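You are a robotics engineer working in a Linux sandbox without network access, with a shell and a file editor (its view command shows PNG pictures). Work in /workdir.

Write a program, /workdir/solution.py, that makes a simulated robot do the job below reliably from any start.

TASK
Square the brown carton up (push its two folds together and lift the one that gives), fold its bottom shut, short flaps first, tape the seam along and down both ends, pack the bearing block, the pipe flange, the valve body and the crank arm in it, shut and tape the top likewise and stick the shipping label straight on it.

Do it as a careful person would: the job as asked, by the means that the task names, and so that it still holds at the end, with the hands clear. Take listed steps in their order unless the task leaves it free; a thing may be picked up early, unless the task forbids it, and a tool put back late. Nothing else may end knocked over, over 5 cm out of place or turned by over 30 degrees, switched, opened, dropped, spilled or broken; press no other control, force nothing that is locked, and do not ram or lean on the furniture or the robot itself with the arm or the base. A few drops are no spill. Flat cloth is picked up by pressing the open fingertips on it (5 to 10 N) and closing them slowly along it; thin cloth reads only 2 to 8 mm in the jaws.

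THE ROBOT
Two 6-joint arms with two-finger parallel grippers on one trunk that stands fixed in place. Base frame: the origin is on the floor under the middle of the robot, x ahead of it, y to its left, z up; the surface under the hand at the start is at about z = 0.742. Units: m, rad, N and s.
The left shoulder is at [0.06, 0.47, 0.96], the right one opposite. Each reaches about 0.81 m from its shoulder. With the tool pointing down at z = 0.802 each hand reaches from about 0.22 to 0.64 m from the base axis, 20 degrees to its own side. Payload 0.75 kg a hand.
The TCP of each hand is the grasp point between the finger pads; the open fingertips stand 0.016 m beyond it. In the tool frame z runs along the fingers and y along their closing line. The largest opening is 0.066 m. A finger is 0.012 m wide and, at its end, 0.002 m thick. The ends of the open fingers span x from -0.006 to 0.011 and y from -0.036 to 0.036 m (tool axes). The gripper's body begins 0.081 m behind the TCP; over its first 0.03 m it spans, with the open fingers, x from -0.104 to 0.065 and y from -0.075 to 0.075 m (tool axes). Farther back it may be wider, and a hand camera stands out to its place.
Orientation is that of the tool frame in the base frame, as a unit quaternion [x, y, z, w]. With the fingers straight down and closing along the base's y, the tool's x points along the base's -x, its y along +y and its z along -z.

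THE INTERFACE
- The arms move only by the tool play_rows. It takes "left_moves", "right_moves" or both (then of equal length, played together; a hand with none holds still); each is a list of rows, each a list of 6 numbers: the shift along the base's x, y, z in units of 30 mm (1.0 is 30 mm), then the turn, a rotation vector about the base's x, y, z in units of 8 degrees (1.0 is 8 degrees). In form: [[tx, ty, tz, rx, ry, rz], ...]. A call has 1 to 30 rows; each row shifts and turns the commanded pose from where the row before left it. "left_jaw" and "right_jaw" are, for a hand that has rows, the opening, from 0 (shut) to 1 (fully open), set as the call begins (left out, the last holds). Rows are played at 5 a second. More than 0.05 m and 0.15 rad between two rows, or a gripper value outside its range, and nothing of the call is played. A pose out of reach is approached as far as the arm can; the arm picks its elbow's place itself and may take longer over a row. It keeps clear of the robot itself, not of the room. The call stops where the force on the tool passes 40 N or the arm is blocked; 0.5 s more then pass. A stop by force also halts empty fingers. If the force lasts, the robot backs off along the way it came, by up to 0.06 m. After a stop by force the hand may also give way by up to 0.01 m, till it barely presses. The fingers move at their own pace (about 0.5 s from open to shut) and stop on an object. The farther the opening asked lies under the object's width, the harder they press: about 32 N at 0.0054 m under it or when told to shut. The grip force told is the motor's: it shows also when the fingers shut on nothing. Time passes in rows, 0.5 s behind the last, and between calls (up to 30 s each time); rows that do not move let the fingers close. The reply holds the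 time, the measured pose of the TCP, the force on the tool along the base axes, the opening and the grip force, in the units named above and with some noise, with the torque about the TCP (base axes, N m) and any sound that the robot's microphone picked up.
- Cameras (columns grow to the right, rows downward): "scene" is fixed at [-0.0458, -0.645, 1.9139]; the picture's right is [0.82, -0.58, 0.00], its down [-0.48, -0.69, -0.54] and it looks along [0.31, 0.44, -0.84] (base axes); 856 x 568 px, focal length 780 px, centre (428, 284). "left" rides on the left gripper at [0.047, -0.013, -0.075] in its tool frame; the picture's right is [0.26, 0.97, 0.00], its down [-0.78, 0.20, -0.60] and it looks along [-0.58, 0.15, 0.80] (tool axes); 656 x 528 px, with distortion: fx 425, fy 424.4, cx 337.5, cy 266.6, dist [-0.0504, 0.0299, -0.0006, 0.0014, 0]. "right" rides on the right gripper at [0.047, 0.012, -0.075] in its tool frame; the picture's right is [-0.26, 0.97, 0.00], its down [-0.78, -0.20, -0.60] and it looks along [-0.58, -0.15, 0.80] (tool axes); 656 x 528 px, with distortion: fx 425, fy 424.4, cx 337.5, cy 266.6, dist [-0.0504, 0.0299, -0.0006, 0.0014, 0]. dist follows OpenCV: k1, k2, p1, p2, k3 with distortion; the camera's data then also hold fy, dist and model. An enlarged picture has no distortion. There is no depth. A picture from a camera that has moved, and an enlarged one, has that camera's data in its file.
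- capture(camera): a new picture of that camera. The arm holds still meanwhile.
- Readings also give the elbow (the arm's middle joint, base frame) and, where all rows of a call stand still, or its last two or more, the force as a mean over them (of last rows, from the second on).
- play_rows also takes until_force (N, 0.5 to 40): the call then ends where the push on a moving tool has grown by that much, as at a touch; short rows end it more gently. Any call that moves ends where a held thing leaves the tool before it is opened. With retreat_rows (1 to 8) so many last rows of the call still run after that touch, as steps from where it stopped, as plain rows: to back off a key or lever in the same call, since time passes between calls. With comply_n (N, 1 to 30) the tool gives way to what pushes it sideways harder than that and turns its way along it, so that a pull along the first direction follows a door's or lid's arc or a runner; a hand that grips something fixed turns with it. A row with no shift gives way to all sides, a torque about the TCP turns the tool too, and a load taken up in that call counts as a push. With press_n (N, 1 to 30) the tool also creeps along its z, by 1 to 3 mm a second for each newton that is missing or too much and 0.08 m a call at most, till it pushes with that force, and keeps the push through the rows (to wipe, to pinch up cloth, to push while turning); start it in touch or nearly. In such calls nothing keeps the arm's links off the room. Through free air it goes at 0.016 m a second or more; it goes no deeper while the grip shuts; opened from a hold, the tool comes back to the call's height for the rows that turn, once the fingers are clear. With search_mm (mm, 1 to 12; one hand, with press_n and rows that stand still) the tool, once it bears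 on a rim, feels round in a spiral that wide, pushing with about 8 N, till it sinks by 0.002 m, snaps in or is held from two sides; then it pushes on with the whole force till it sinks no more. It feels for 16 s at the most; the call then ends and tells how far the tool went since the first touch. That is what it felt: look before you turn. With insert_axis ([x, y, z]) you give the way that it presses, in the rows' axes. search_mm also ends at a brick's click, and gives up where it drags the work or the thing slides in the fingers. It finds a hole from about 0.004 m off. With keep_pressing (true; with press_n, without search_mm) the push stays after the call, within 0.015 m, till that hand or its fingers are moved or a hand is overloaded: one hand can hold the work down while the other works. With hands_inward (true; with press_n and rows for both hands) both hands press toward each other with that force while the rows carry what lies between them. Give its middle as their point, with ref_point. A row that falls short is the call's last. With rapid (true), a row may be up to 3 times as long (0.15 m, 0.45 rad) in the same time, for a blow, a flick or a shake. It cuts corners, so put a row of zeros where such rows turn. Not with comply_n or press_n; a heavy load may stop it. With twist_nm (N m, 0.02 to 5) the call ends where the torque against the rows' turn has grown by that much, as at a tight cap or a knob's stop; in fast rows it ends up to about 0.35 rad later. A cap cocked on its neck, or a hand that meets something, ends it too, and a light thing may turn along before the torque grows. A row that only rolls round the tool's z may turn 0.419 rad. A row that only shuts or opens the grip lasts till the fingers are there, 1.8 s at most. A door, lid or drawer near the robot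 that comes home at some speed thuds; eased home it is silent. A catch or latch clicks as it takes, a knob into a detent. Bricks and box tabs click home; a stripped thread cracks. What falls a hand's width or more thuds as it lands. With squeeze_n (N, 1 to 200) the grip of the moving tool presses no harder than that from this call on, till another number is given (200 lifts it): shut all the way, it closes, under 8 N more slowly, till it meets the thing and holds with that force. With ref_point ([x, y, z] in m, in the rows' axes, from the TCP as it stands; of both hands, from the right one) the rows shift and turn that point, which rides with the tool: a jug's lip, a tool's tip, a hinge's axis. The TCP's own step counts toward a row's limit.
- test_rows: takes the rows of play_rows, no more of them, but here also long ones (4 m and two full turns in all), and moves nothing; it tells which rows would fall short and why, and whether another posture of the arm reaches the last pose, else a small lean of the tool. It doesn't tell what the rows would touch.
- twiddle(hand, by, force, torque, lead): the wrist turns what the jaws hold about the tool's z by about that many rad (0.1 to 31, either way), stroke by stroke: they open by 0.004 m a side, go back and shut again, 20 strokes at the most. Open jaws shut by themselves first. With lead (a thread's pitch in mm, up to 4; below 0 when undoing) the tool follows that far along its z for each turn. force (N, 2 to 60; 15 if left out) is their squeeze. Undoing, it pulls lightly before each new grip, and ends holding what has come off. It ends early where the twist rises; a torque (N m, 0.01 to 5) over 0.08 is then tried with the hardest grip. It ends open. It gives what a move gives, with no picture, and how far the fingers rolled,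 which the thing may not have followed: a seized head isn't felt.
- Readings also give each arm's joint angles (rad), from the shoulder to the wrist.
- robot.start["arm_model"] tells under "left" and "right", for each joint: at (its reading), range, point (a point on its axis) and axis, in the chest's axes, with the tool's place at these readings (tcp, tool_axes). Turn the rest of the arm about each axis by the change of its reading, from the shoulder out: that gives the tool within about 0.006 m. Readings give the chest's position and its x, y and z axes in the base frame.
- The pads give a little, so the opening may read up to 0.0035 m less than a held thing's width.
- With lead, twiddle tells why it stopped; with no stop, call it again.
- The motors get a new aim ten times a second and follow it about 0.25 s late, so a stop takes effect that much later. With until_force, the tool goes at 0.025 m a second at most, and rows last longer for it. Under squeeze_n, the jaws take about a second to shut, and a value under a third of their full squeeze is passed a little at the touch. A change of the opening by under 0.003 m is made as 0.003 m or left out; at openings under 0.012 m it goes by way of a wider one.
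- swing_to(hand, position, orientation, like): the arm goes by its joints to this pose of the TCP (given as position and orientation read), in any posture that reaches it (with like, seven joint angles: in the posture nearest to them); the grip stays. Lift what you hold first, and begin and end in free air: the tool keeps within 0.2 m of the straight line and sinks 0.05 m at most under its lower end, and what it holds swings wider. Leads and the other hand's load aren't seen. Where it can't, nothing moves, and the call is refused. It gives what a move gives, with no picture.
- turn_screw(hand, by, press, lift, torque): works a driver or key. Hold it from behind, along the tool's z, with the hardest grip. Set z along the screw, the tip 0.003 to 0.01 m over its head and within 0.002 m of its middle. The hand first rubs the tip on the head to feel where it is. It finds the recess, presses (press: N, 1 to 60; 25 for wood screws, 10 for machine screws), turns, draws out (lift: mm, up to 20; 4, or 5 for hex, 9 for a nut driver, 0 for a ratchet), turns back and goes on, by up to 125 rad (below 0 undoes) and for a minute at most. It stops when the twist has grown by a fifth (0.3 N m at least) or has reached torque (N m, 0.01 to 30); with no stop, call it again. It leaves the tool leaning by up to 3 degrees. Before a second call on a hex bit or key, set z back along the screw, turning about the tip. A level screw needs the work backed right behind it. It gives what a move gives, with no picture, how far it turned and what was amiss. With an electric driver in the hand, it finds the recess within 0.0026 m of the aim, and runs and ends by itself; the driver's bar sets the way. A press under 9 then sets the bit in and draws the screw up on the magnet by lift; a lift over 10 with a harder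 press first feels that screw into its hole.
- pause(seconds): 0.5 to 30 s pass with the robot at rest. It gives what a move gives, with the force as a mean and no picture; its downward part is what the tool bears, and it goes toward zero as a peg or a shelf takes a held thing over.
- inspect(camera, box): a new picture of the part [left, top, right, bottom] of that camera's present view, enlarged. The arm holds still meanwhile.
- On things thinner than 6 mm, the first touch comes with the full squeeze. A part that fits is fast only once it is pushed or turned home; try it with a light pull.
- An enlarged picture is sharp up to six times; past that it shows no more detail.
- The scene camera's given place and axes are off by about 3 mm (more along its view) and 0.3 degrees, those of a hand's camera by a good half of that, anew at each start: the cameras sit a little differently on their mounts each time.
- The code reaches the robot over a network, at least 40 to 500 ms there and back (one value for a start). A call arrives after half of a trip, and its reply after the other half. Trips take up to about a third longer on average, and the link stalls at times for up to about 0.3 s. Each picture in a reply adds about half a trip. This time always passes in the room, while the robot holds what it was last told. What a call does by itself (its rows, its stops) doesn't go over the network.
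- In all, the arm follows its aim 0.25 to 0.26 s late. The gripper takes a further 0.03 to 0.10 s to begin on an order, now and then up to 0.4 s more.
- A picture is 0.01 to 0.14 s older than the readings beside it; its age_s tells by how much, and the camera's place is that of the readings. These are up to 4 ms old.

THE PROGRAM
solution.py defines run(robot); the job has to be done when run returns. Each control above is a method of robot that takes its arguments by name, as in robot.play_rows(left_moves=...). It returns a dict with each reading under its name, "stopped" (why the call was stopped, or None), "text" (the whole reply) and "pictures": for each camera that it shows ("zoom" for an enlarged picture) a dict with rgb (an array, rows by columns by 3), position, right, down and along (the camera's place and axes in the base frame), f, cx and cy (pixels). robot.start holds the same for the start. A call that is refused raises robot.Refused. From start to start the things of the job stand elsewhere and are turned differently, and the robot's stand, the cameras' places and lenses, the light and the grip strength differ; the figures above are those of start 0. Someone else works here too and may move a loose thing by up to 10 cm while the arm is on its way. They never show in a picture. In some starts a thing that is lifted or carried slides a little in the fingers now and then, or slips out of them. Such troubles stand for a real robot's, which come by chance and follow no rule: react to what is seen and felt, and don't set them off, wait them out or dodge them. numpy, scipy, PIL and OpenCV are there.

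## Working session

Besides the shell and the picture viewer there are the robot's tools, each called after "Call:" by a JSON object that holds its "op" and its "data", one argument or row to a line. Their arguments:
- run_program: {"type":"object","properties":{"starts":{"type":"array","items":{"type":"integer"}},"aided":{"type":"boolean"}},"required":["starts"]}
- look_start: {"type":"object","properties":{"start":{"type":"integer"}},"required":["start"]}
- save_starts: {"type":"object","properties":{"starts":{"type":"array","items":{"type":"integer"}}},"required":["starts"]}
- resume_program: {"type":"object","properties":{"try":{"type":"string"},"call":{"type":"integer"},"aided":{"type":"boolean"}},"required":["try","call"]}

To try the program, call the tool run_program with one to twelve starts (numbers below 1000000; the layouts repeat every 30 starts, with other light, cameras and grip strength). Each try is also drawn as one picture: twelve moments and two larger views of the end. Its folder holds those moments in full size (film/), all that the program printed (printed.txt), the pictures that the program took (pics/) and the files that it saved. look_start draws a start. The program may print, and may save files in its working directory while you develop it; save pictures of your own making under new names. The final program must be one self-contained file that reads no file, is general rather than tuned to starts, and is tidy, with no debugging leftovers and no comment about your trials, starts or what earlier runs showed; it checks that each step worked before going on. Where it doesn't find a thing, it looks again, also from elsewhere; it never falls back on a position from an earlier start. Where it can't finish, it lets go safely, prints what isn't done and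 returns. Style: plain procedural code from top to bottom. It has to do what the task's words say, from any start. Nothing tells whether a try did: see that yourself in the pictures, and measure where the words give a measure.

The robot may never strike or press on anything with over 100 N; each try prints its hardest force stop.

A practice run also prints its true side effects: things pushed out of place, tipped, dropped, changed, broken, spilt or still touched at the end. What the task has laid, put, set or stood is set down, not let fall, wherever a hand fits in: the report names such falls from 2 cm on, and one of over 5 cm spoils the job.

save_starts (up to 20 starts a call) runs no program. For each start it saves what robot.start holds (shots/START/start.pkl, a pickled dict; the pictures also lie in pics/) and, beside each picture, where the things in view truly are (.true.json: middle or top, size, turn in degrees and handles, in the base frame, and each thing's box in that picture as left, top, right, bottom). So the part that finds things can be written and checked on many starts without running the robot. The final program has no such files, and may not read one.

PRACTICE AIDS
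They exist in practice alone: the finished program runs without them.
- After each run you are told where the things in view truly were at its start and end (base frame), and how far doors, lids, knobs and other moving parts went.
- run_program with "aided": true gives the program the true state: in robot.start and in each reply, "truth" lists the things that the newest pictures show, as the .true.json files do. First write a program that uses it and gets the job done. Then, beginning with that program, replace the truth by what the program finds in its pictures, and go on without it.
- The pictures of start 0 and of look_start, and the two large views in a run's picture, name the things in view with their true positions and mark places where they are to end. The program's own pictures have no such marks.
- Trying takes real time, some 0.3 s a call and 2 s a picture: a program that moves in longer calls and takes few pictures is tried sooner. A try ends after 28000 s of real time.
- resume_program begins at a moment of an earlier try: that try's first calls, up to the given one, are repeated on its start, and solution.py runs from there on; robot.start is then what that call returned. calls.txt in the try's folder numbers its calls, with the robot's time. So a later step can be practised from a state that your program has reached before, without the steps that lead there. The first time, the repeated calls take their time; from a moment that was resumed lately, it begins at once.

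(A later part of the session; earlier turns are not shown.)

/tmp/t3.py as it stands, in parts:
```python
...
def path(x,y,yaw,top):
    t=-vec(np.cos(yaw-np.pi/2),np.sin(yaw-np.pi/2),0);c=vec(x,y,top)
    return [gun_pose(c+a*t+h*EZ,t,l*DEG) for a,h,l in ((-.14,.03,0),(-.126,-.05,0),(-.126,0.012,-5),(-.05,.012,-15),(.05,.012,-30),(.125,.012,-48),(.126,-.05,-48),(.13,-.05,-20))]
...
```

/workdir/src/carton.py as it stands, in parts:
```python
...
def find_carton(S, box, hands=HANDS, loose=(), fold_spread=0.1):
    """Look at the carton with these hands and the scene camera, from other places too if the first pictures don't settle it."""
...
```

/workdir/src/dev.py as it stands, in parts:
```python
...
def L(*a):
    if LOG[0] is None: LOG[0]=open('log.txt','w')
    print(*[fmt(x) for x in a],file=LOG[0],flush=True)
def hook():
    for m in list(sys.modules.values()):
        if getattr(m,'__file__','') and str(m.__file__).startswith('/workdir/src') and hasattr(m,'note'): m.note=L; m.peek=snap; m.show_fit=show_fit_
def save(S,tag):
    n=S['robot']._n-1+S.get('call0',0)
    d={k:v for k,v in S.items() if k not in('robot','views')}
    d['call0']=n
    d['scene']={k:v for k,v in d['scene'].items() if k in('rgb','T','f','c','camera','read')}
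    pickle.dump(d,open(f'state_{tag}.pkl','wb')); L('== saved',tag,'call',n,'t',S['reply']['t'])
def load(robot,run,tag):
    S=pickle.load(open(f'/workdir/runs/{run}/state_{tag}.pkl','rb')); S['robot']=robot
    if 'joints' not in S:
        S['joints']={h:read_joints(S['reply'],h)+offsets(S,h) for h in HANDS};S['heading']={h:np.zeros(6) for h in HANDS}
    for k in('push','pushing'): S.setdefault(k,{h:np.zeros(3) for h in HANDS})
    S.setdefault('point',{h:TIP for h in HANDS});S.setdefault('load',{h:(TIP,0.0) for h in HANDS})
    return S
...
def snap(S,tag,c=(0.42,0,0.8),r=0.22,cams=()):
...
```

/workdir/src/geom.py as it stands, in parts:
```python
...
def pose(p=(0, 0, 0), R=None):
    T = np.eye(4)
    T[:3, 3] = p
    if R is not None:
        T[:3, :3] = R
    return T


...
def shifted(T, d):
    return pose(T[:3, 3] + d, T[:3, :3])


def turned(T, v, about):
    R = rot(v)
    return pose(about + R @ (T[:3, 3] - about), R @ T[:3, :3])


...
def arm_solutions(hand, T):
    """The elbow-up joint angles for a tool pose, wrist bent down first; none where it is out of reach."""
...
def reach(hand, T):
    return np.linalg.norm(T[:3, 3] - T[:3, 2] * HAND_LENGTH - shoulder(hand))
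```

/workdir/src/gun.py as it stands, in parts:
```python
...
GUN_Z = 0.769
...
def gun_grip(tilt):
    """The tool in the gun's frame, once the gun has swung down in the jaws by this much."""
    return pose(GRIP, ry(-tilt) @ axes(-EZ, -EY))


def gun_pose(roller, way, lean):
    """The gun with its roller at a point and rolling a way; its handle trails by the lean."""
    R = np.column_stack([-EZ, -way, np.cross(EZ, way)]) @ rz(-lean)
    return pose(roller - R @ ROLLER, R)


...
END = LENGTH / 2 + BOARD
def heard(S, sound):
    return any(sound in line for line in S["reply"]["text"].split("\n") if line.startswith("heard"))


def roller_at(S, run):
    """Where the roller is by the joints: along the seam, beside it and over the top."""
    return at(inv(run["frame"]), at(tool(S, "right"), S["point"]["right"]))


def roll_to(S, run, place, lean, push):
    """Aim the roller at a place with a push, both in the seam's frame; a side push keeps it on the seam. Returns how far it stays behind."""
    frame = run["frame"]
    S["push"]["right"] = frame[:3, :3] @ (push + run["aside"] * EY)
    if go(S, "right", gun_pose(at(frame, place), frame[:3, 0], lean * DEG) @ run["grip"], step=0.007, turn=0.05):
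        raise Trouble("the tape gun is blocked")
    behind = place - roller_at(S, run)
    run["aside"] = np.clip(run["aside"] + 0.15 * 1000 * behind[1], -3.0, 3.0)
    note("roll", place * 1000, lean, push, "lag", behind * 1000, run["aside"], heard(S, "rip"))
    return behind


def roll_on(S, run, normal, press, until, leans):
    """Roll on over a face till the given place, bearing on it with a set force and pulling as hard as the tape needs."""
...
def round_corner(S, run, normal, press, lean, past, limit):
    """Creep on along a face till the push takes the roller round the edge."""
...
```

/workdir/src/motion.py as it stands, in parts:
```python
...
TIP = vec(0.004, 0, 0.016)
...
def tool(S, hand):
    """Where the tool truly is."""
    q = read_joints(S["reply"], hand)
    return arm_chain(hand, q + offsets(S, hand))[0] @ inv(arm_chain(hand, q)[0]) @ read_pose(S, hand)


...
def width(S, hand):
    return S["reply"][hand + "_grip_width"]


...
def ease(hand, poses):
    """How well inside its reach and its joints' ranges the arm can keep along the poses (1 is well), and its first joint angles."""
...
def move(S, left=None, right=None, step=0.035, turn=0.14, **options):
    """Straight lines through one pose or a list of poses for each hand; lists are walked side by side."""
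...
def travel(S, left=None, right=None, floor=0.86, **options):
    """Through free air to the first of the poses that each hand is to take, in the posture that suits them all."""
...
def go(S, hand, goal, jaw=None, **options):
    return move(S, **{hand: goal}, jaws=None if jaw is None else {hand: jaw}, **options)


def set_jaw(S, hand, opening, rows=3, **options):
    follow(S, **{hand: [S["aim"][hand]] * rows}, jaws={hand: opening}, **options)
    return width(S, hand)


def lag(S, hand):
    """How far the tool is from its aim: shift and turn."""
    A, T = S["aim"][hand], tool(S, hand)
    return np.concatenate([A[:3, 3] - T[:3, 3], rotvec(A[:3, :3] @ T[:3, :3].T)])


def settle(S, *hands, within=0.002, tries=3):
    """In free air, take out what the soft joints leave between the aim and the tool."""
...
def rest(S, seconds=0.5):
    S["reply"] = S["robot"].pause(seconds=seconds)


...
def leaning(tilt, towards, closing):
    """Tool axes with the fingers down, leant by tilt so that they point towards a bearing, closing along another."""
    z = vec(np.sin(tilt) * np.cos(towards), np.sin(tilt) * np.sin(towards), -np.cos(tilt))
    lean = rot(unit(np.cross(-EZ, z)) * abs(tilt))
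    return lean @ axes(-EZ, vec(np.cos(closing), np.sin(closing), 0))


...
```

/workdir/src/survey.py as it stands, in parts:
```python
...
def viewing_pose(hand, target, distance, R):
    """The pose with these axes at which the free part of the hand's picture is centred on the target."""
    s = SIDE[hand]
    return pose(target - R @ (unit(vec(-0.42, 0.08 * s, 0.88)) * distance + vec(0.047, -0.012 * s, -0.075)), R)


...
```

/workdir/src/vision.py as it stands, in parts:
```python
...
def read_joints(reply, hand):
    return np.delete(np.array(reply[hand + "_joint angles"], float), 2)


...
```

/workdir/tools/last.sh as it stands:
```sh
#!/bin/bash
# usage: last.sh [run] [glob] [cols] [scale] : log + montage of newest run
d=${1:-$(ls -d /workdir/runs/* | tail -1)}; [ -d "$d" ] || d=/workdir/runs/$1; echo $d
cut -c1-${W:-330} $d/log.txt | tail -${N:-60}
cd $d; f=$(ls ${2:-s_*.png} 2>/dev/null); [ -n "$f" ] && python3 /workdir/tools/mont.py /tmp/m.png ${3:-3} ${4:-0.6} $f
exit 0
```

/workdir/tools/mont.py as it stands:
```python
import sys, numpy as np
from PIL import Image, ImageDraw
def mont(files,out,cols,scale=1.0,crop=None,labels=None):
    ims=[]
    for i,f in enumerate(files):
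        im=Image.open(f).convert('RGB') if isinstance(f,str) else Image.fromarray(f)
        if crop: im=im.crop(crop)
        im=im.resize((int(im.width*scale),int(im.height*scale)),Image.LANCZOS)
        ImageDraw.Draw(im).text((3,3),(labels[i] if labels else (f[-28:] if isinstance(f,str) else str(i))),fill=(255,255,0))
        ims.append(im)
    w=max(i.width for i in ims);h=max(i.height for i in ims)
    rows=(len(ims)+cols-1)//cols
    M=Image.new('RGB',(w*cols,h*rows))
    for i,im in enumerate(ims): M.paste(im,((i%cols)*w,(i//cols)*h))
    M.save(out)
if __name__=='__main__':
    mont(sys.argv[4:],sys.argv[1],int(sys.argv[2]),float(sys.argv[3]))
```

```bash
cd /workdir; N=90 tools/last.sh "" 's_*.png' 3 0.7
```

```text
/workdir/runs/051_start8
[0.7615, 0.7112, 0.9888, 0.9897, 0.9801, 0.9368, 0.9886, 0.9874] [[36.9166, 43.5085, 54.3793, 35.1563, 76.1481, 96.0696], [37.584, 43.7591, 53.0343, 34.9585, 76.6636, -82.7263], [38.7986, 34.2663, 70.9782, 33.7741, 57.9131, 94.1517], [39.5256, 34.3905, 69.892, 33.2644, 58.3269, -84.5325], [33.9895, 43.2269, 59.697, 46.4604, 73.8
off carton [0.433, 0.054, 0.868] 153.0 90 fbf=90.3 ftf=8.4 kbf=90.3 kw=87.6 lbf=90 rbf=90.1 rw=92.4
    [['red tape gun', [0.431, -0.029, 1.077], 92]] model [0.4374, -0.0317, 1.083] roller [0.0058, 0.0008, 0.0178]
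left left t 392.9 tip [0.4432, 0.0255, 0.9233] lag [2.3, -0.0, -2.2] [0.3, 0.2, 0.3] F [6.8, -3.6, 18.7] w 0.0658
hold carton [0.432, 0.052, 0.868] 153.0 90 fbf=90.3 ftf=6.8 kbf=90.3 kw=87.6 lbf=90 rbf=90 rw=92.4
    [['red tape gun', [0.431, -0.03, 1.077], 92]] model [0.437, -0.0325, 1.0828] roller [0.0057, 0.0022, 0.0176]
== saved hold call 257 t 392.9
roll [17.2765, 0.0, 17.6153] -8.625 [0.4672, 0.0, -5.0] lag [-2.0581, -0.2642, -0.209] -2.0888 True
roll [28.8799, 0.0, 17.7407] -14.25 [0.2819, 0.0, -5.0] lag [-1.7276, 1.2364, -0.1688] -1.9033 False
roll [40.4832, 0.0, 17.842] -19.875 [0.1264, 0.0, -5.0] lag [0.4982, -1.0737, -0.4909] -2.0644 True
roll [52.0866, 0.0, 18.1365] -25.5 [0.1713, 0.0, -5.0] lag [-3.2544, -1.7281, -0.4764] -2.3236 False
roll [63.6899, 0.0, 18.4224] -31.125 [0.0, 0.0, -5.0] lag [-1.3225, -0.6191, -0.2799] -2.4165 True
roll [75.2933, 0.0, 18.5903] -36.75 [0.0, 0.0, -5.0] lag [-0.7862, 1.8567, -0.1121] -2.1379 True
roll [86.8966, 0.0, 18.6576] -42.375 [0.0, 0.0, -5.0] lag [-0.5736, 2.9032, 0.4721] -1.7025 False
roll [98.5, 0.0, 18.3743] -48.0 [0.0, 0.0, -5.0] lag [-0.3207, 1.7901, 1.1618] -1.4339 True
end carton [0.432, 0.052, 0.868] 153.0 90 fbf=90.3 ftf=6.8 kbf=90.3 kw=87.6 lbf=90 lw=92.4 rbf=90 rw=92.4
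    [['red tape gun', [0.246, 0.054, 1.063], 90]] model [0.2482, 0.0536, 1.0694] roller [0.0988, -0.0018, 0.0172]
== saved end call 267 t 406.2
roll [102.8207, 0.0, 17.2125] -48 [0.0, 0.0, -5.0] lag [0.4517, 2.0581, 0.0867] -1.1252 False
roll [106.8207, 0.0, 17.2125] -48 [0.0, 0.0, -5.0] lag [2.6967, 0.2826, 0.2679] -1.0828 False
roll [110.8207, 0.0, 17.2125] -48 [0.0, 0.0, -5.0] lag [3.3693, -0.2799, 0.2983] -1.1248 False
roll [114.8207, 0.0, 17.2125] -48 [0.0, 0.0, -5.0] lag [-3.9824, -0.5324, 3.1562] -1.2047 False
roll [118.8207, 0.0, 17.2125] -48 [0.0, 0.0, -5.0] lag [-8.0357, -4.6527, 15.6955] -1.9026 False
corner carton [0.432, 0.052, 0.868] 153.0 90 fbf=90.3 ftf=6.8 kbf=90.3 kw=87.6 lbf=90 lw=92.4 rbf=90 rw=92.4
    [['red tape gun', [0.22, 0.061, 1.048], 89]] model [0.2232, 0.0607, 1.0549] roller [0.1269, 0.0047, 0.0015]
roll [126.8564, 0.0, -11.3622] -48.0 [-3.0, 0.0, -0.0] lag [7.1467, -1.9932, -3.9498] -2.2016 False
roll [122.5683, 0.0, -24.2415] -48.0 [-3.0, 0.0, -0.711] lag [5.8875, -3.6012, -1.288] -2.7417 False
roll [119.0359, 0.0, -37.1207] -48.0 [-3.0, 0.0, -0.9428] lag [3.3273, -1.9097, -2.8401] -3.0 False
roll [117.0395, 0.0, -50.0] -48.0 [-3.0, 0.0, -1.454] lag [2.4572, -0.9429, -0.9345] -3.0 False
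wall carton [0.432, 0.052, 0.868] 153.0 90 fbf=90.3 ftf=6.9 kbf=90.2 kw=87.6 lbf=90 lw=92.4 rbf=90 rw=92.4
    [['red tape gun', [0.228, 0.06, 0.99], 89]] model [0.2321, 0.059, 1.0025] roller [0.1146, 0.0009, -0.0491]
== saved wall call 278 t 415.8
roll [114.5823, 0.0, -49.0655] -42 [-3.0, -0.0, -1.0] lag [0.7251, 0.3064, -3.4108] -2.954 False
['heard: snap']
roll [114.5823, 0.0, -49.0655] -36 [-3.0, -0.0, -1.0] lag [-0.3842, 2.175, -6.5105] -2.6278 False
[]
roll [114.5823, 0.0, -49.0655] -30 [-3.0, -0.0, -1.0] lag [-2.7288, 2.7148, -7.8591] -2.2206 False
[]
roll [114.5823, 0.0, -49.0655] -24 [-3.0, -0.0, -1.0] lag [-5.0118, 1.4822, -10.5854] -1.9982 False
[]
roll [114.5823, 0.0, -49.0655] -18 [-3.0, -0.0, -1.0] lag [-7.6133, 2.4694, -13.1189] -1.6278 False
[]
cut carton [0.433, 0.052, 0.868] 153.0 90 fbf=90.3 ftf=7.1 kbf=90.2 kw=87.6 lbf=90 lw=92.4 rbf=90 rw=92.4
    [['red tape gun', [0.283, 0.034, 1.024], 91]] model [0.2934, 0.0327, 1.0351] roller [0.1222, -0.0025, -0.0359]
roll [126.5823, 0.0, -49.0655] -18 [0.0, 0.0, 0.0] lag [-4.4072, 1.1523, -6.1642] -1.455 False
[]
roll [138.5823, 0.0, -49.0655] -18 [0.0, 0.0, 0.0] lag [0.4366, -1.1051, -2.5029] -1.6208 False
[]
roll [150.5823, 0.0, -49.0655] -18 [0.0, 0.0, 0.0] lag [1.2201, -0.1511, -0.8252] -1.6434 False
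[]
roll [162.5823, 0.0, -49.0655] -18 [0.0, 0.0, 0.0] lag [1.3609, -0.5237, -1.7169] -1.722 False
[]
away carton [0.433, 0.052, 0.868] 153.0 90 fbf=90.3 ftf=7.2 kbf=90.2 kw=87.6 lbf=90 lw=92.4 rbf=90 rw=92.4
    [['red tape gun', [0.25, 0.05, 1.013], 92]] model [0.2584, 0.0471, 1.0237] roller [0.1612, 0.0005, -0.0473]
```

View /tmp/m.png

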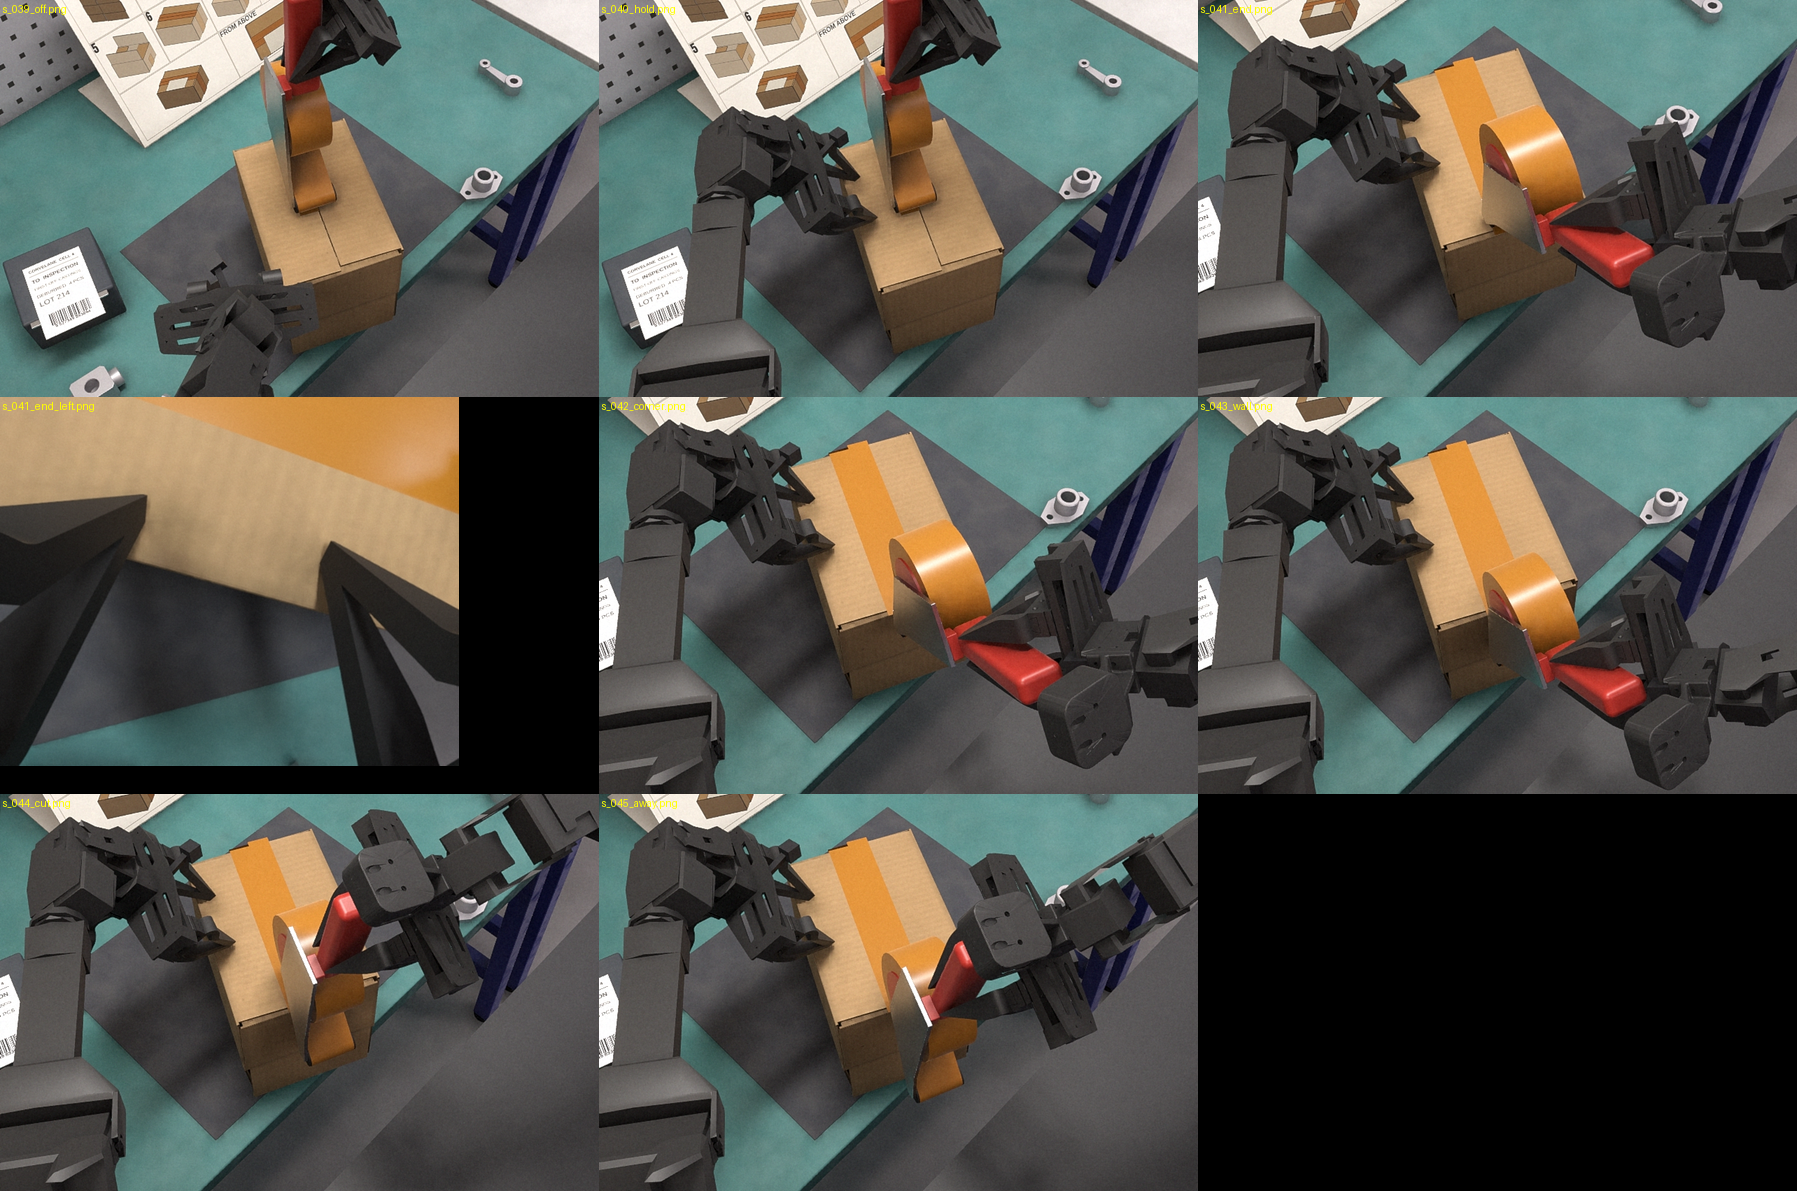

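```bash
cd /workdir
cat >> src/gun.py <<'E'


def laying_poses(G, grip):
    """The hand's way to lay the hanging gun down at G: the head first, then the handle, which swings in the jaws."""
    droop = np.arctan2(grip[0, 2], -grip[2, 2])
    head, poses = vec(0.150, -0.045, -0.029), []
    for s in np.linspace(1, 0, 7):
        gun = G @ turned(np.eye(4), EY * s * (droop - 18 * DEG), head)
        poses.append(pose(at(gun, grip[:3, 3]), gun[:3, :3] @ gun_grip(s * droop)[:3, :3]))
    return [shifted(poses[0], 0.09 * EZ)] + poses
E
cat > solution.py <<'E'
import sys; sys.path[:0]=['/workdir/src','/workdir/tools']
from gun import *
from dev import *
hook()
def run(robot):
    S=load(robot,'051_start8','wall')
    run=S['run'];Hd=run['grip'];F=run['frame'];c=F[:3,3];way=F[:3,0];side=F[:3,1]
    def gk(tag,p,r=0.13,cams=()):
        rr=snap(S,tag,c=p,r=r,cams=cams)
        g=[t for t in rr['truth'] if 'tape' in t['name']]
        L('   ',[(t['name'],t['centre'],t['yaw'],t.get('tilt')) for t in g],'model',(tool(S,'right')@inv(Hd))[:3,3],'roller',roller_at(S,run),lag(S,'right')[:3]*1000,width(S,'right'))
    p=roller_at(S,run)*vec(1,0,1)
    for l in (-42,-36,-30,-24,-18):
        roll_to(S,run,p,l,-3.0*EX-EZ)
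        if heard(S,'snap'): break
    run['aside']=0
    roll_to(S,run,p+vec(.035,0,0),l,np.zeros(3))
    S['push']['left']=np.zeros(3)
    move(S,[S['aim']['left'],shifted(S['aim']['left'],0.04*EZ-0.03*side)],[S['aim']['right'],gun_pose(at(F,(.15,0.03,.05)),way,-30*DEG)@Hd],step=0.015)
    gk('up',c,0.22,('right',))
    G=pose((.53,-.381,GUN_Z),rz(-8*DEG))
    poses=laying_poses(G,Hd);L(ease('right',poses),[arm_solutions('right',T)[0]/DEG for T in poses[::3]])
    travel(S,right=[shifted(poses[0],0.12*EZ)],floor=1.12)
    gk('over',(0.5,-0.38,0.9),0.2,('right',))
    go(S,'right',poses[0]);settle(S,'right')
    go(S,'right',poses[1],step=0.012)
    gk('touch',(0.5,-0.38,0.8),0.17,('right',))
    S['load']['right']=(TIP,0.0);S['point']['right']=TIP
    go(S,'right',poses[2:5],step=0.008)
    gk('half',(0.5,-0.38,0.8),0.17,('right',))
    go(S,'right',poses[5:],step=0.008)
    gk('down',(0.5,-0.38,0.8),0.17,('right',))
    set_jaw(S,'right',0.05)
    go(S,'right',shifted(poses[-1],0.1*EZ),step=0.02)
    gk('free',(0.5,-0.38,0.8),0.17,('right',))
    box=find_carton(S,S['box'])
    save(S,'taped')
    T=viewing_pose('right',c-0.11*way-0.04*EZ,0.3,leaning(50*DEG,90*DEG,0));L(reach('right',T))
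    snap(S,'near',c=c+0.11*way-0.03*EZ,r=0.1)
    snap(S,'far',c=c-0.11*way-0.03*EZ,r=0.1,cams=HANDS)
E
```

```text
(no output)
```

Call:
{"op": "resume_program", "data": {
  "try": "051_start8",
  "call": 278,
  "aided": true
}}

```text
start 8: the program ran to its end; ended at 453 s after 33 calls; force stops 0; side effects: none; picture: runs/052_start8/film.png
truly, at the start (base frame, m): brown carton middle [0.447, 0.015, 0.744], turned -75.0 degrees; bearing block middle [0.4, 0.297, 0.754], turned 110.0 degrees; brown carton inside top [0.404, 0.003, 0.82], turned -75.0 degrees; pipe flange middle [0.323, -0.298, 0.757], turned 79.0 degrees; valve body middle [0.474, 0.313, 0.757], turned -98.0 degrees; crank arm middle [0.445, -0.506, 0.752], turned -4.0 degrees; shipping label middle [0.586, 0.265, 0.815], turned -107.0 degrees; brown carton back bottom flap middle [0.4, -0.153, 0.753], turned to 0.0 degrees (shut 90.0, open 0.0); brown carton front bottom flap middle [0.361, -0.008, 0.744], turned to 0.0 degrees (shut 90.0, open 0.0); brown carton left wall middle [0.438, 0.049, 0.75], turned to 2.0 degrees (shut 90.0, open 0.0); brown carton left bottom flap middle [0.356, 0.027, 0.75], turned to 0.0 degrees (shut 90.0, open 0.0); brown carton back wall middle [0.485, -0.13, 0.753], turned to 178.0 degrees (shut 90.0, open 0.0); brown carton left top flap middle [0.52, 0.07, 0.75], turned to 0.0 degrees (shut 90.0, open 0.0); label feeder middle [0.611, 0.258, 0.777], turned -107.0 degrees; brown carton front top flap middle [0.533, 0.037, 0.744], turned to 0.0 degrees (shut 90.0, open 0.0); brown carton back top flap middle [0.571, -0.107, 0.753], turned to 0.0 degrees (shut 90.0, open 0.0)
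truly, at the end (base frame, m): brown carton middle [0.432, 0.055, 0.868], turned 154.0 degrees; brown carton inside top [0.398, -0.013, 0.913], turned 154.0 degrees; pipe flange middle [0.323, -0.298, 0.757], turned 79.0 degrees; valve body middle [0.474, 0.313, 0.757], turned -98.0 degrees; crank arm middle [0.445, -0.506, 0.752], turned -4.0 degrees; shipping label middle [0.586, 0.265, 0.815], turned -107.0 degrees; brown carton right bottom flap middle [0.335, 0.02, 0.915], turned to 90.0 degrees (shut 90.0, open 0.0); brown carton back bottom flap middle [0.386, -0.051, 0.919], turned to 90.2 degrees (shut 90.0, open 0.0); brown carton front bottom flap middle [0.415, 0.021, 0.919], turned to 90.3 degrees (shut 90.0, open 0.0); brown carton right wall middle [0.3, 0.035, 0.868], turned to 92.4 degrees (shut 90.0, open 0.0); brown carton back wall middle [0.369, -0.085, 0.868], turned to 87.6 degrees (shut 90.0, open 0.0); brown carton left bottom flap middle [0.466, -0.049, 0.915], turned to 90.0 degrees (shut 90.0, open 0.0); brown carton left wall middle [0.5, -0.065, 0.868], turned to 92.4 degrees (shut 90.0, open 0.0); brown carton right top flap middle [0.3, 0.035, 0.783], turned to 0.2 degrees (shut 90.0, open 0.0); brown carton back top flap middle [0.369, -0.085, 0.78], turned to 1.0 degrees (shut 90.0, open 0.0); brown carton front top flap middle [0.429, 0.051, 0.78], turned to 7.1 degrees (shut 90.0, open 0.0)
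truly, parts that move: brown carton back bottom flap turns from 90 (shut) to 0 (open) degrees: 0 at the start, 0 to 90.4 on the way, 90.2 at the end; brown carton front bottom flap turns from 90 (shut) to 0 (open) degrees: 0 at the start, 0 to 90.3 on the way, 90.3 at the end; brown carton left wall turns from 90 (shut) to 0 (open) degrees: 2 at the start, 2 to 92.4 on the way, 92.4 at the end; brown carton left bottom flap turns from 90 (shut) to 0 (open) degrees: 0 at the start, 0 to 90.1 on the way, 90 at the end; brown carton back wall turns from 90 (shut) to 0 (open) degrees: 178 at the start, 87.6 to 178 on the way, 87.6 at the end; brown carton left top flap turns from 90 (shut) to 0 (open) degrees: 0 at the start, -0.1 to 0 on the way, -0.1 at the end; brown carton front top flap turns from 90 (shut) to 0 (open) degrees: 0 at the start, 0 to 8.4 on the way, 7.1 at the end; brown carton back top flap turns from 90 (shut) to 0 (open) degrees: 0 at the start, 0 to 1 on the way, 1 at the end
```

```bash
cd /workdir; N=90 tools/last.sh "" 's_*.png' 4 0.55
```

```text
/workdir/runs/052_start8
roll [114.5823, 0.0, -49.0655] -42 [-3.0, -0.0, -1.0] lag [0.7634, 0.0503, -3.0412] -2.9925 False
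roll [149.5823, 0.0, -49.0655] -42 [0.0, 0.0, 0.0] lag [3.6373, -6.6591, -0.7842] -0.9989 False
up carton [0.432, 0.055, 0.868] 154.0 90 fbf=90.3 ftf=7.1 kbf=90.2 kw=87.6 lbf=90 lw=92.4 rbf=90 rw=92.4
    [['red tape gun', [0.222, 0.03, 1.104], -22.0, 90]] model [0.2299, 0.028, 1.1158] roller [0.146, 0.0323, 0.0482] [1.8413, -0.7401, 4.2834] 0.0227
[0.3781, [0.205, 0.1826, 1.7234, -0.1294, 0.9428, -2.7363]] [[11.7466, 10.4635, 98.743, -7.4131, 54.0181, -156.7787], [11.7003, 21.1659, 107.7588, -6.2692, 39.9281, -155.8826], [11.0858, 28.8898, 106.0212, -1.4581, 42.2629, -159.8592]]
over carton [0.432, 0.055, 0.868] 154.0 90 fbf=90.3 ftf=7.1 kbf=90.2 kw=87.6 lbf=90 lw=92.4 rbf=90 rw=92.4
    [['red tape gun', [0.564, -0.394, 1.047], -15.0, 37]] model [0.5622, -0.3898, 1.0514] roller [-0.4226, 0.2936, 0.0525] [-0.1069, 3.511, -5.6065] 0.0227
touch carton [0.432, 0.055, 0.868] 154.0 90 fbf=90.3 ftf=7.1 kbf=90.2 kw=87.6 lbf=90 lw=92.4 rbf=90 rw=92.4
    [['red tape gun', [0.566, -0.387, 0.84], -13.0, 32]] model [0.5635, -0.3823, 0.8435] roller [-0.4256, 0.281, -0.1481] [0.6752, -2.7283, -3.0549] 0.0227
half carton [0.432, 0.055, 0.868] 154.0 90 fbf=90.3 ftf=7.1 kbf=90.2 kw=87.6 lbf=90 lw=92.4 rbf=90 rw=92.4
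    [['red tape gun', [0.538, -0.383, 0.806], -8.0, 15]] model [0.5303, -0.382, 0.7864] roller [-0.2284, 0.3123, -0.1165] [2.9738, 0.5912, -1.969] 0.022
down carton [0.432, 0.055, 0.868] 154.0 90 fbf=90.3 ftf=7.1 kbf=90.2 kw=87.6 lbf=90 lw=92.4 rbf=90 rw=92.4
    [['red tape gun', [0.521, -0.381, 0.769], -8.0, 0]] model [0.5107, -0.3796, 0.7282] roller [-0.2128, 0.3173, -0.1686] [3.5498, 1.1571, -3.8677] 0.0217
free carton [0.432, 0.055, 0.868] 154.0 90 fbf=90.3 ftf=7.1 kbf=90.2 kw=87.6 lbf=90 lw=92.4 rbf=90 rw=92.4
    [['red tape gun', [0.522, -0.381, 0.769], -8.0, 0]] model [0.5117, -0.3783, 0.8267] roller [-0.2132, 0.3157, -0.0699] [2.4271, -0.1289, -2.515] 0.0497
carton fit [0.4043, -0.0174] 63.4915 92.6429 [] 0.8506
== saved taped call 307 t 451.1
0.5391
near carton [0.432, 0.055, 0.868] 154.0 90 fbf=90.3 kbf=90.2 ktf=1 kw=87.6 lbf=90 lw=92.4 rbf=90 rw=92.4
far carton [0.432, 0.055, 0.868] 154.0 90 fbf=90.3 kbf=90.2 ktf=1 kw=87.6 lbf=90 lw=92.4 rbf=90 rw=92.4
```

View /tmp/m.png

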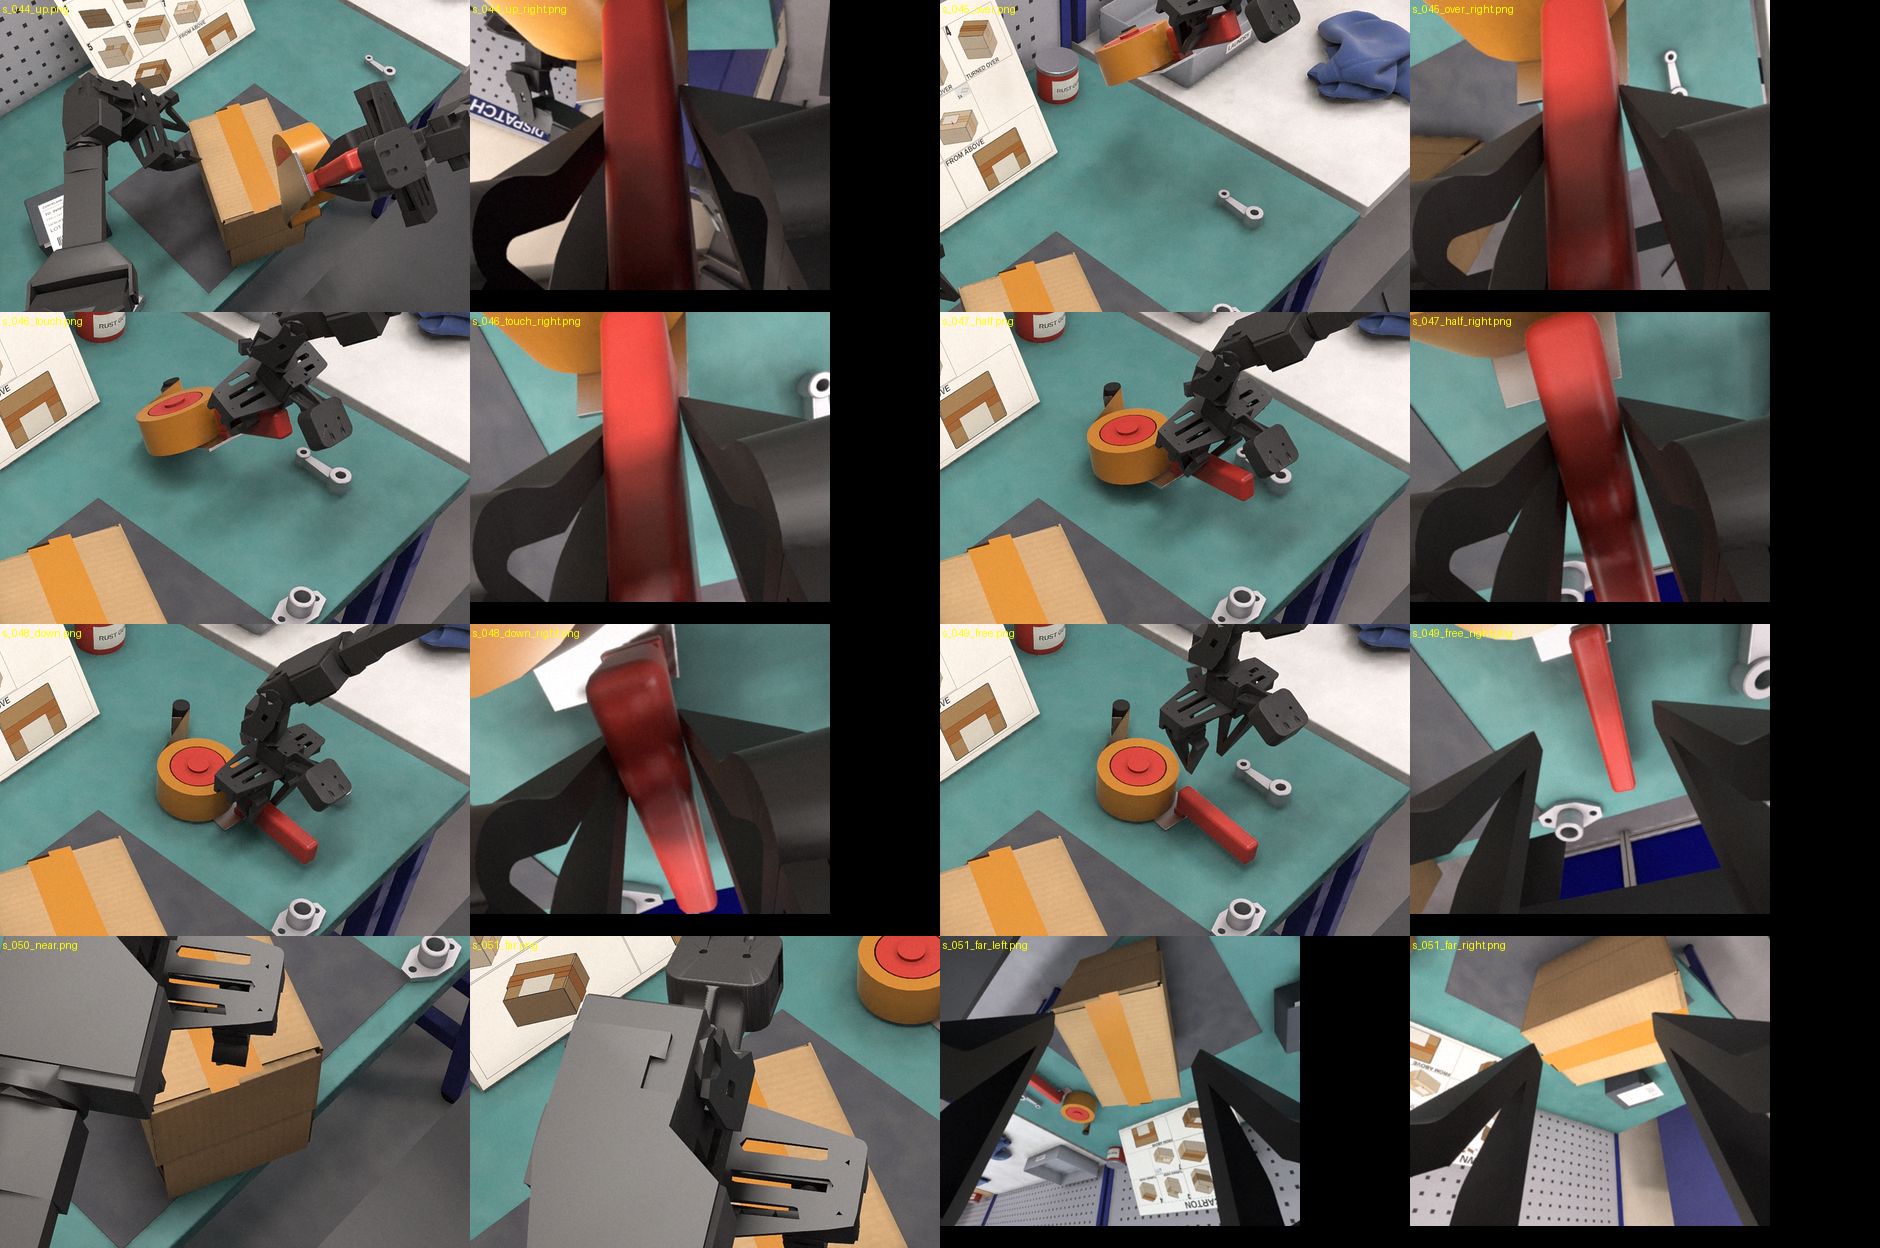

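```bash
cd /workdir/runs/052_start8; python3 - <<'E'
import cv2,numpy as np
a=cv2.imread('s_050_near.png')[150:500,230:640];b=cv2.imread('s_051_far_left.png')[0:330,180:460];c=cv2.imread('s_044_up.png')[250:500,350:620];d=cv2.imread('s_049_free.png')[370:568,0:300]
ims=[cv2.resize(x,None,fx=700/x.shape[0],fy=700/x.shape[0],interpolation=cv2.INTER_CUBIC) for x in (a,b,c)]
g=np.hstack(ims);g=(255*(g/255.)**0.7).astype('u1');cv2.imwrite('/tmp/m.png',g)
E
```

```text
(no output)
```

View /tmp/m.png

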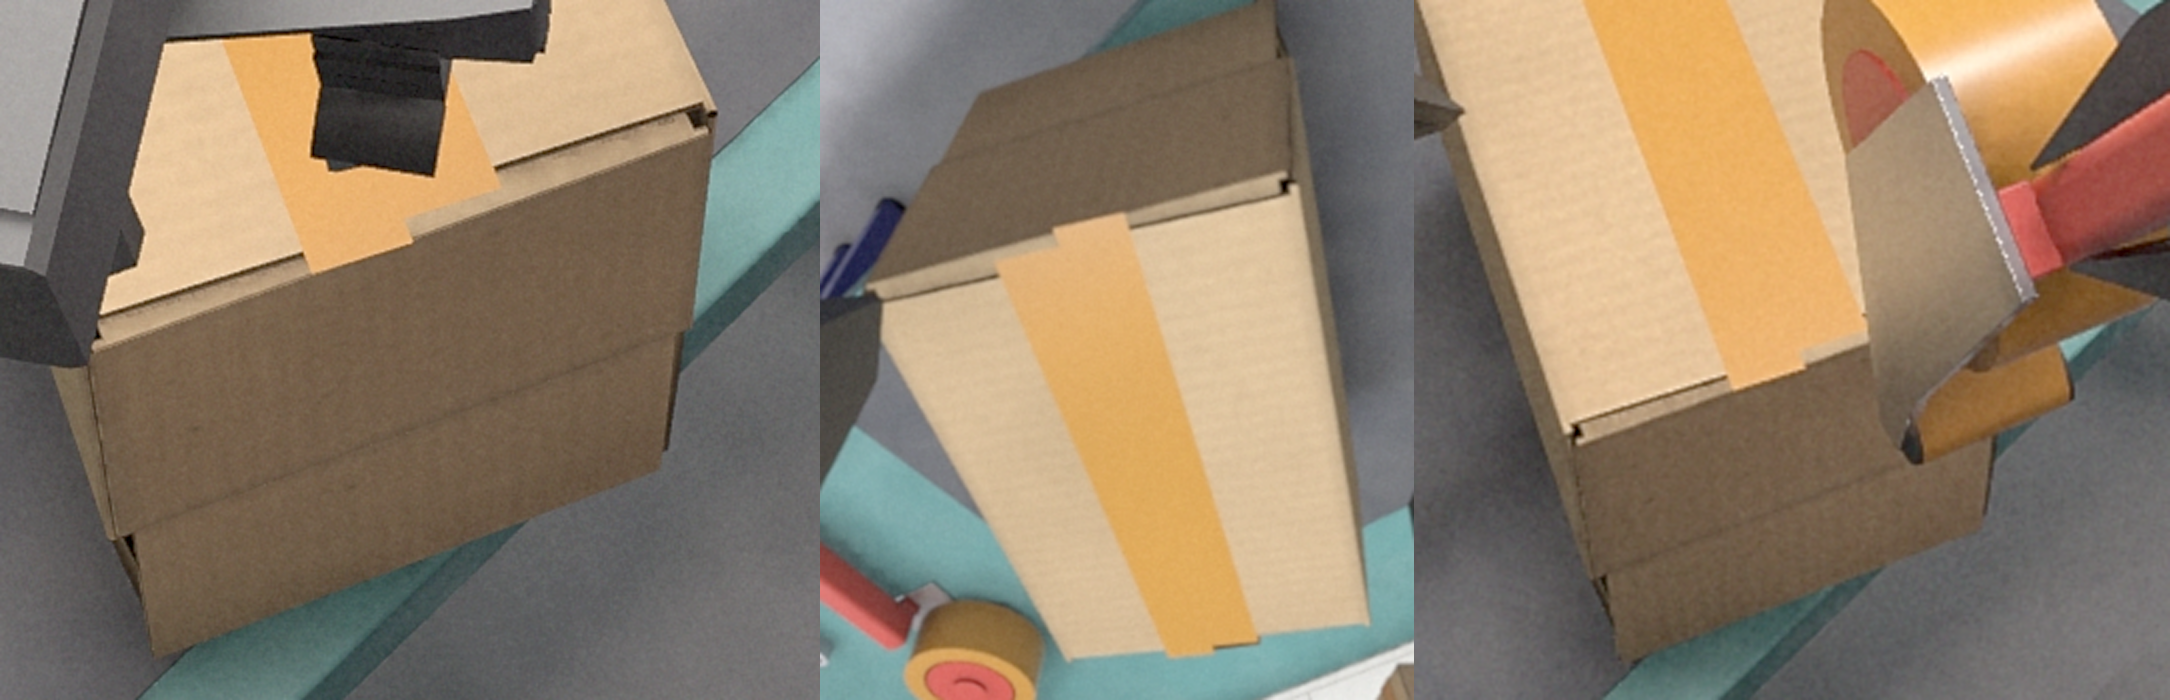

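```bash
cd /workdir
python3 - <<'E'
p='src/gun.py'; s=open(p).read()
s=s.replace('''run["aside"], heard(S, "rip"))''','''run["aside"], [l for l in S["reply"]["text"].split("\\n") if l.startswith("heard")], width(S, "right"))''')
open(p,'w').write(s)
E
cat > solution.py <<'E'
import sys; sys.path[:0]=['/workdir/src','/workdir/tools']
from gun import *
from dev import *
hook()
def run(robot):
    S=load(robot,'051_start8','hold')
    run=S['run'];Hd=run['grip'];F=run['frame'];c=F[:3,3];way=F[:3,0];side=F[:3,1]
    def gk(tag,p,r=0.13,cams=()):
        rr=snap(S,tag,c=p,r=r,cams=cams)
        g=[t for t in rr['truth'] if 'tape' in t['name']]
        L('   ',[(t['name'],t['centre'],t['yaw'],t.get('tilt'),t['handles']) for t in g],'model',(tool(S,'right')@inv(Hd))[:3,3],'roller',roller_at(S,run),lag(S,'right')[:3]*1000,width(S,'right'),read_joints(S['reply'],'right')/DEG)
    roll_on(S,run,-EZ,5.0,END-0.012,(-3,-66))
    gk('end',c+0.08*way,0.16)
    round_corner(S,run,-EZ,3.5,-66,0.006,0.06)
    gk('corner',c+0.1*way,0.13)
    roll_on(S,run,-EX,3.0,0.055,(-66,-66))
    gk('wall',c+0.1*way,0.13)
    p=roller_at(S,run)*vec(1,0,1)
    for l in (-58,-50,-44,-38,-32,-26):
        roll_to(S,run,p,l,-3.0*EX-EZ)
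        if heard(S,'snap'): break
    gk('cut',c+0.1*way,0.13)
    roll_to(S,run,p+vec(.035,0,0),l,np.zeros(3))
    S['push']['left']=np.zeros(3)
    move(S,[S['aim']['left'],shifted(S['aim']['left'],0.04*EZ-0.03*side)],[S['aim']['right'],gun_pose(at(F,(.15,0.03,.05)),way,-30*DEG)@Hd],step=0.015)
    G=pose((.53,-.381,GUN_Z),rz(-8*DEG))
    poses=laying_poses(G,Hd)
    travel(S,right=[shifted(poses[0],0.12*EZ)],floor=1.12)
    snap(S,'near',c=c+0.11*way-0.06*EZ,r=0.1)
    go(S,'right',poses[0]);settle(S,'right')
    go(S,'right',poses[1],step=0.012)
    S['load']['right']=(TIP,0.0);S['point']['right']=TIP
    go(S,'right',poses[2:],step=0.008)
    set_jaw(S,'right',0.05)
    go(S,'right',shifted(poses[-1],0.1*EZ),step=0.02)
    box=find_carton(S,S['box'])
    save(S,'taped')
    T=viewing_pose('right',c-0.11*way-0.04*EZ,0.27,leaning(15*DEG,100*DEG,0));L(reach('right',T))
    travel(S,right=T);rest(S)
    snap(S,'far',c=c-0.11*way-0.03*EZ,r=0.1,cams=HANDS)
E
```

```text
(no output)
```

Call:
{"op": "resume_program", "data": {
  "try": "051_start8",
  "call": 257,
  "aided": true
}}

```text
start 8: the program crashed; ended at 454 s after 41 calls; force stops 0; side effects: none; picture: runs/053_start8/film.png
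truly, at the start (base frame, m): brown carton middle [0.447, 0.015, 0.744], turned -75.0 degrees; bearing block middle [0.4, 0.297, 0.754], turned 110.0 degrees; brown carton inside top [0.404, 0.003, 0.82], turned -75.0 degrees; pipe flange middle [0.323, -0.298, 0.757], turned 79.0 degrees; valve body middle [0.474, 0.313, 0.757], turned -98.0 degrees; crank arm middle [0.445, -0.506, 0.752], turned -4.0 degrees; shipping label middle [0.586, 0.265, 0.815], turned -107.0 degrees; brown carton back bottom flap middle [0.4, -0.153, 0.753], turned to 0.0 degrees (shut 90.0, open 0.0); brown carton front bottom flap middle [0.361, -0.008, 0.744], turned to 0.0 degrees (shut 90.0, open 0.0); brown carton left wall middle [0.438, 0.049, 0.75], turned to 2.0 degrees (shut 90.0, open 0.0); brown carton left bottom flap middle [0.356, 0.027, 0.75], turned to 0.0 degrees (shut 90.0, open 0.0); brown carton back wall middle [0.485, -0.13, 0.753], turned to 178.0 degrees (shut 90.0, open 0.0); brown carton left top flap middle [0.52, 0.07, 0.75], turned to 0.0 degrees (shut 90.0, open 0.0); label feeder middle [0.611, 0.258, 0.777], turned -107.0 degrees; brown carton front top flap middle [0.533, 0.037, 0.744], turned to 0.0 degrees (shut 90.0, open 0.0); brown carton back top flap middle [0.571, -0.107, 0.753], turned to 0.0 degrees (shut 90.0, open 0.0)
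truly, at the end (base frame, m): brown carton middle [0.432, 0.055, 0.868], turned 154.0 degrees; brown carton inside top [0.397, -0.014, 0.913], turned 154.0 degrees; pipe flange middle [0.323, -0.298, 0.757], turned 79.0 degrees; valve body middle [0.474, 0.313, 0.757], turned -98.0 degrees; crank arm middle [0.445, -0.506, 0.752], turned -4.0 degrees; shipping label middle [0.586, 0.265, 0.815], turned -107.0 degrees; brown carton right bottom flap middle [0.335, 0.019, 0.915], turned to 90.0 degrees (shut 90.0, open 0.0); brown carton back bottom flap middle [0.386, -0.051, 0.919], turned to 90.2 degrees (shut 90.0, open 0.0); brown carton front bottom flap middle [0.415, 0.021, 0.919], turned to 90.3 degrees (shut 90.0, open 0.0); brown carton right wall middle [0.3, 0.034, 0.868], turned to 92.4 degrees (shut 90.0, open 0.0); brown carton back wall middle [0.369, -0.085, 0.868], turned to 87.6 degrees (shut 90.0, open 0.0); brown carton left bottom flap middle [0.466, -0.049, 0.915], turned to 90.0 degrees (shut 90.0, open 0.0); brown carton right top flap middle [0.3, 0.034, 0.783], turned to 0.2 degrees (shut 90.0, open 0.0); brown carton left wall middle [0.5, -0.065, 0.868], turned to 92.4 degrees (shut 90.0, open 0.0); brown carton back top flap middle [0.369, -0.085, 0.78], turned to 0.9 degrees (shut 90.0, open 0.0); brown carton front top flap middle [0.429, 0.051, 0.78], turned to 6.8 degrees (shut 90.0, open 0.0)
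truly, parts that move: brown carton back bottom flap turns from 90 (shut) to 0 (open) degrees: 0 at the start, 0 to 90.4 on the way, 90.2 at the end; brown carton front bottom flap turns from 90 (shut) to 0 (open) degrees: 0 at the start, 0 to 90.3 on the way, 90.3 at the end; brown carton left wall turns from 90 (shut) to 0 (open) degrees: 2 at the start, 2 to 92.4 on the way, 92.4 at the end; brown carton left bottom flap turns from 90 (shut) to 0 (open) degrees: 0 at the start, 0 to 90.1 on the way, 90 at the end; brown carton back wall turns from 90 (shut) to 0 (open) degrees: 178 at the start, 87.6 to 178 on the way, 87.6 at the end; brown carton left top flap turns from 90 (shut) to 0 (open) degrees: 0 at the start, -0.1 to 0 on the way, -0.1 at the end; brown carton front top flap turns from 90 (shut) to 0 (open) degrees: 0 at the start, 0 to 8.4 on the way, 6.8 at the end; brown carton back top flap turns from 90 (shut) to 0 (open) degrees: 0 at the start, 0 to 0.9 on the way, 0.9 at the end
Traceback (most recent call last):
  File "solution.py", line 39, in run
    travel(S,right=T);rest(S)
    ~~~~~~^^^^^^^^^^^
  File "/workdir/src/motion.py", line 228, in travel
    raise Trouble("the %s hand can't reach its work" % hand)
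motion.Trouble: the right hand can't reach its work
```

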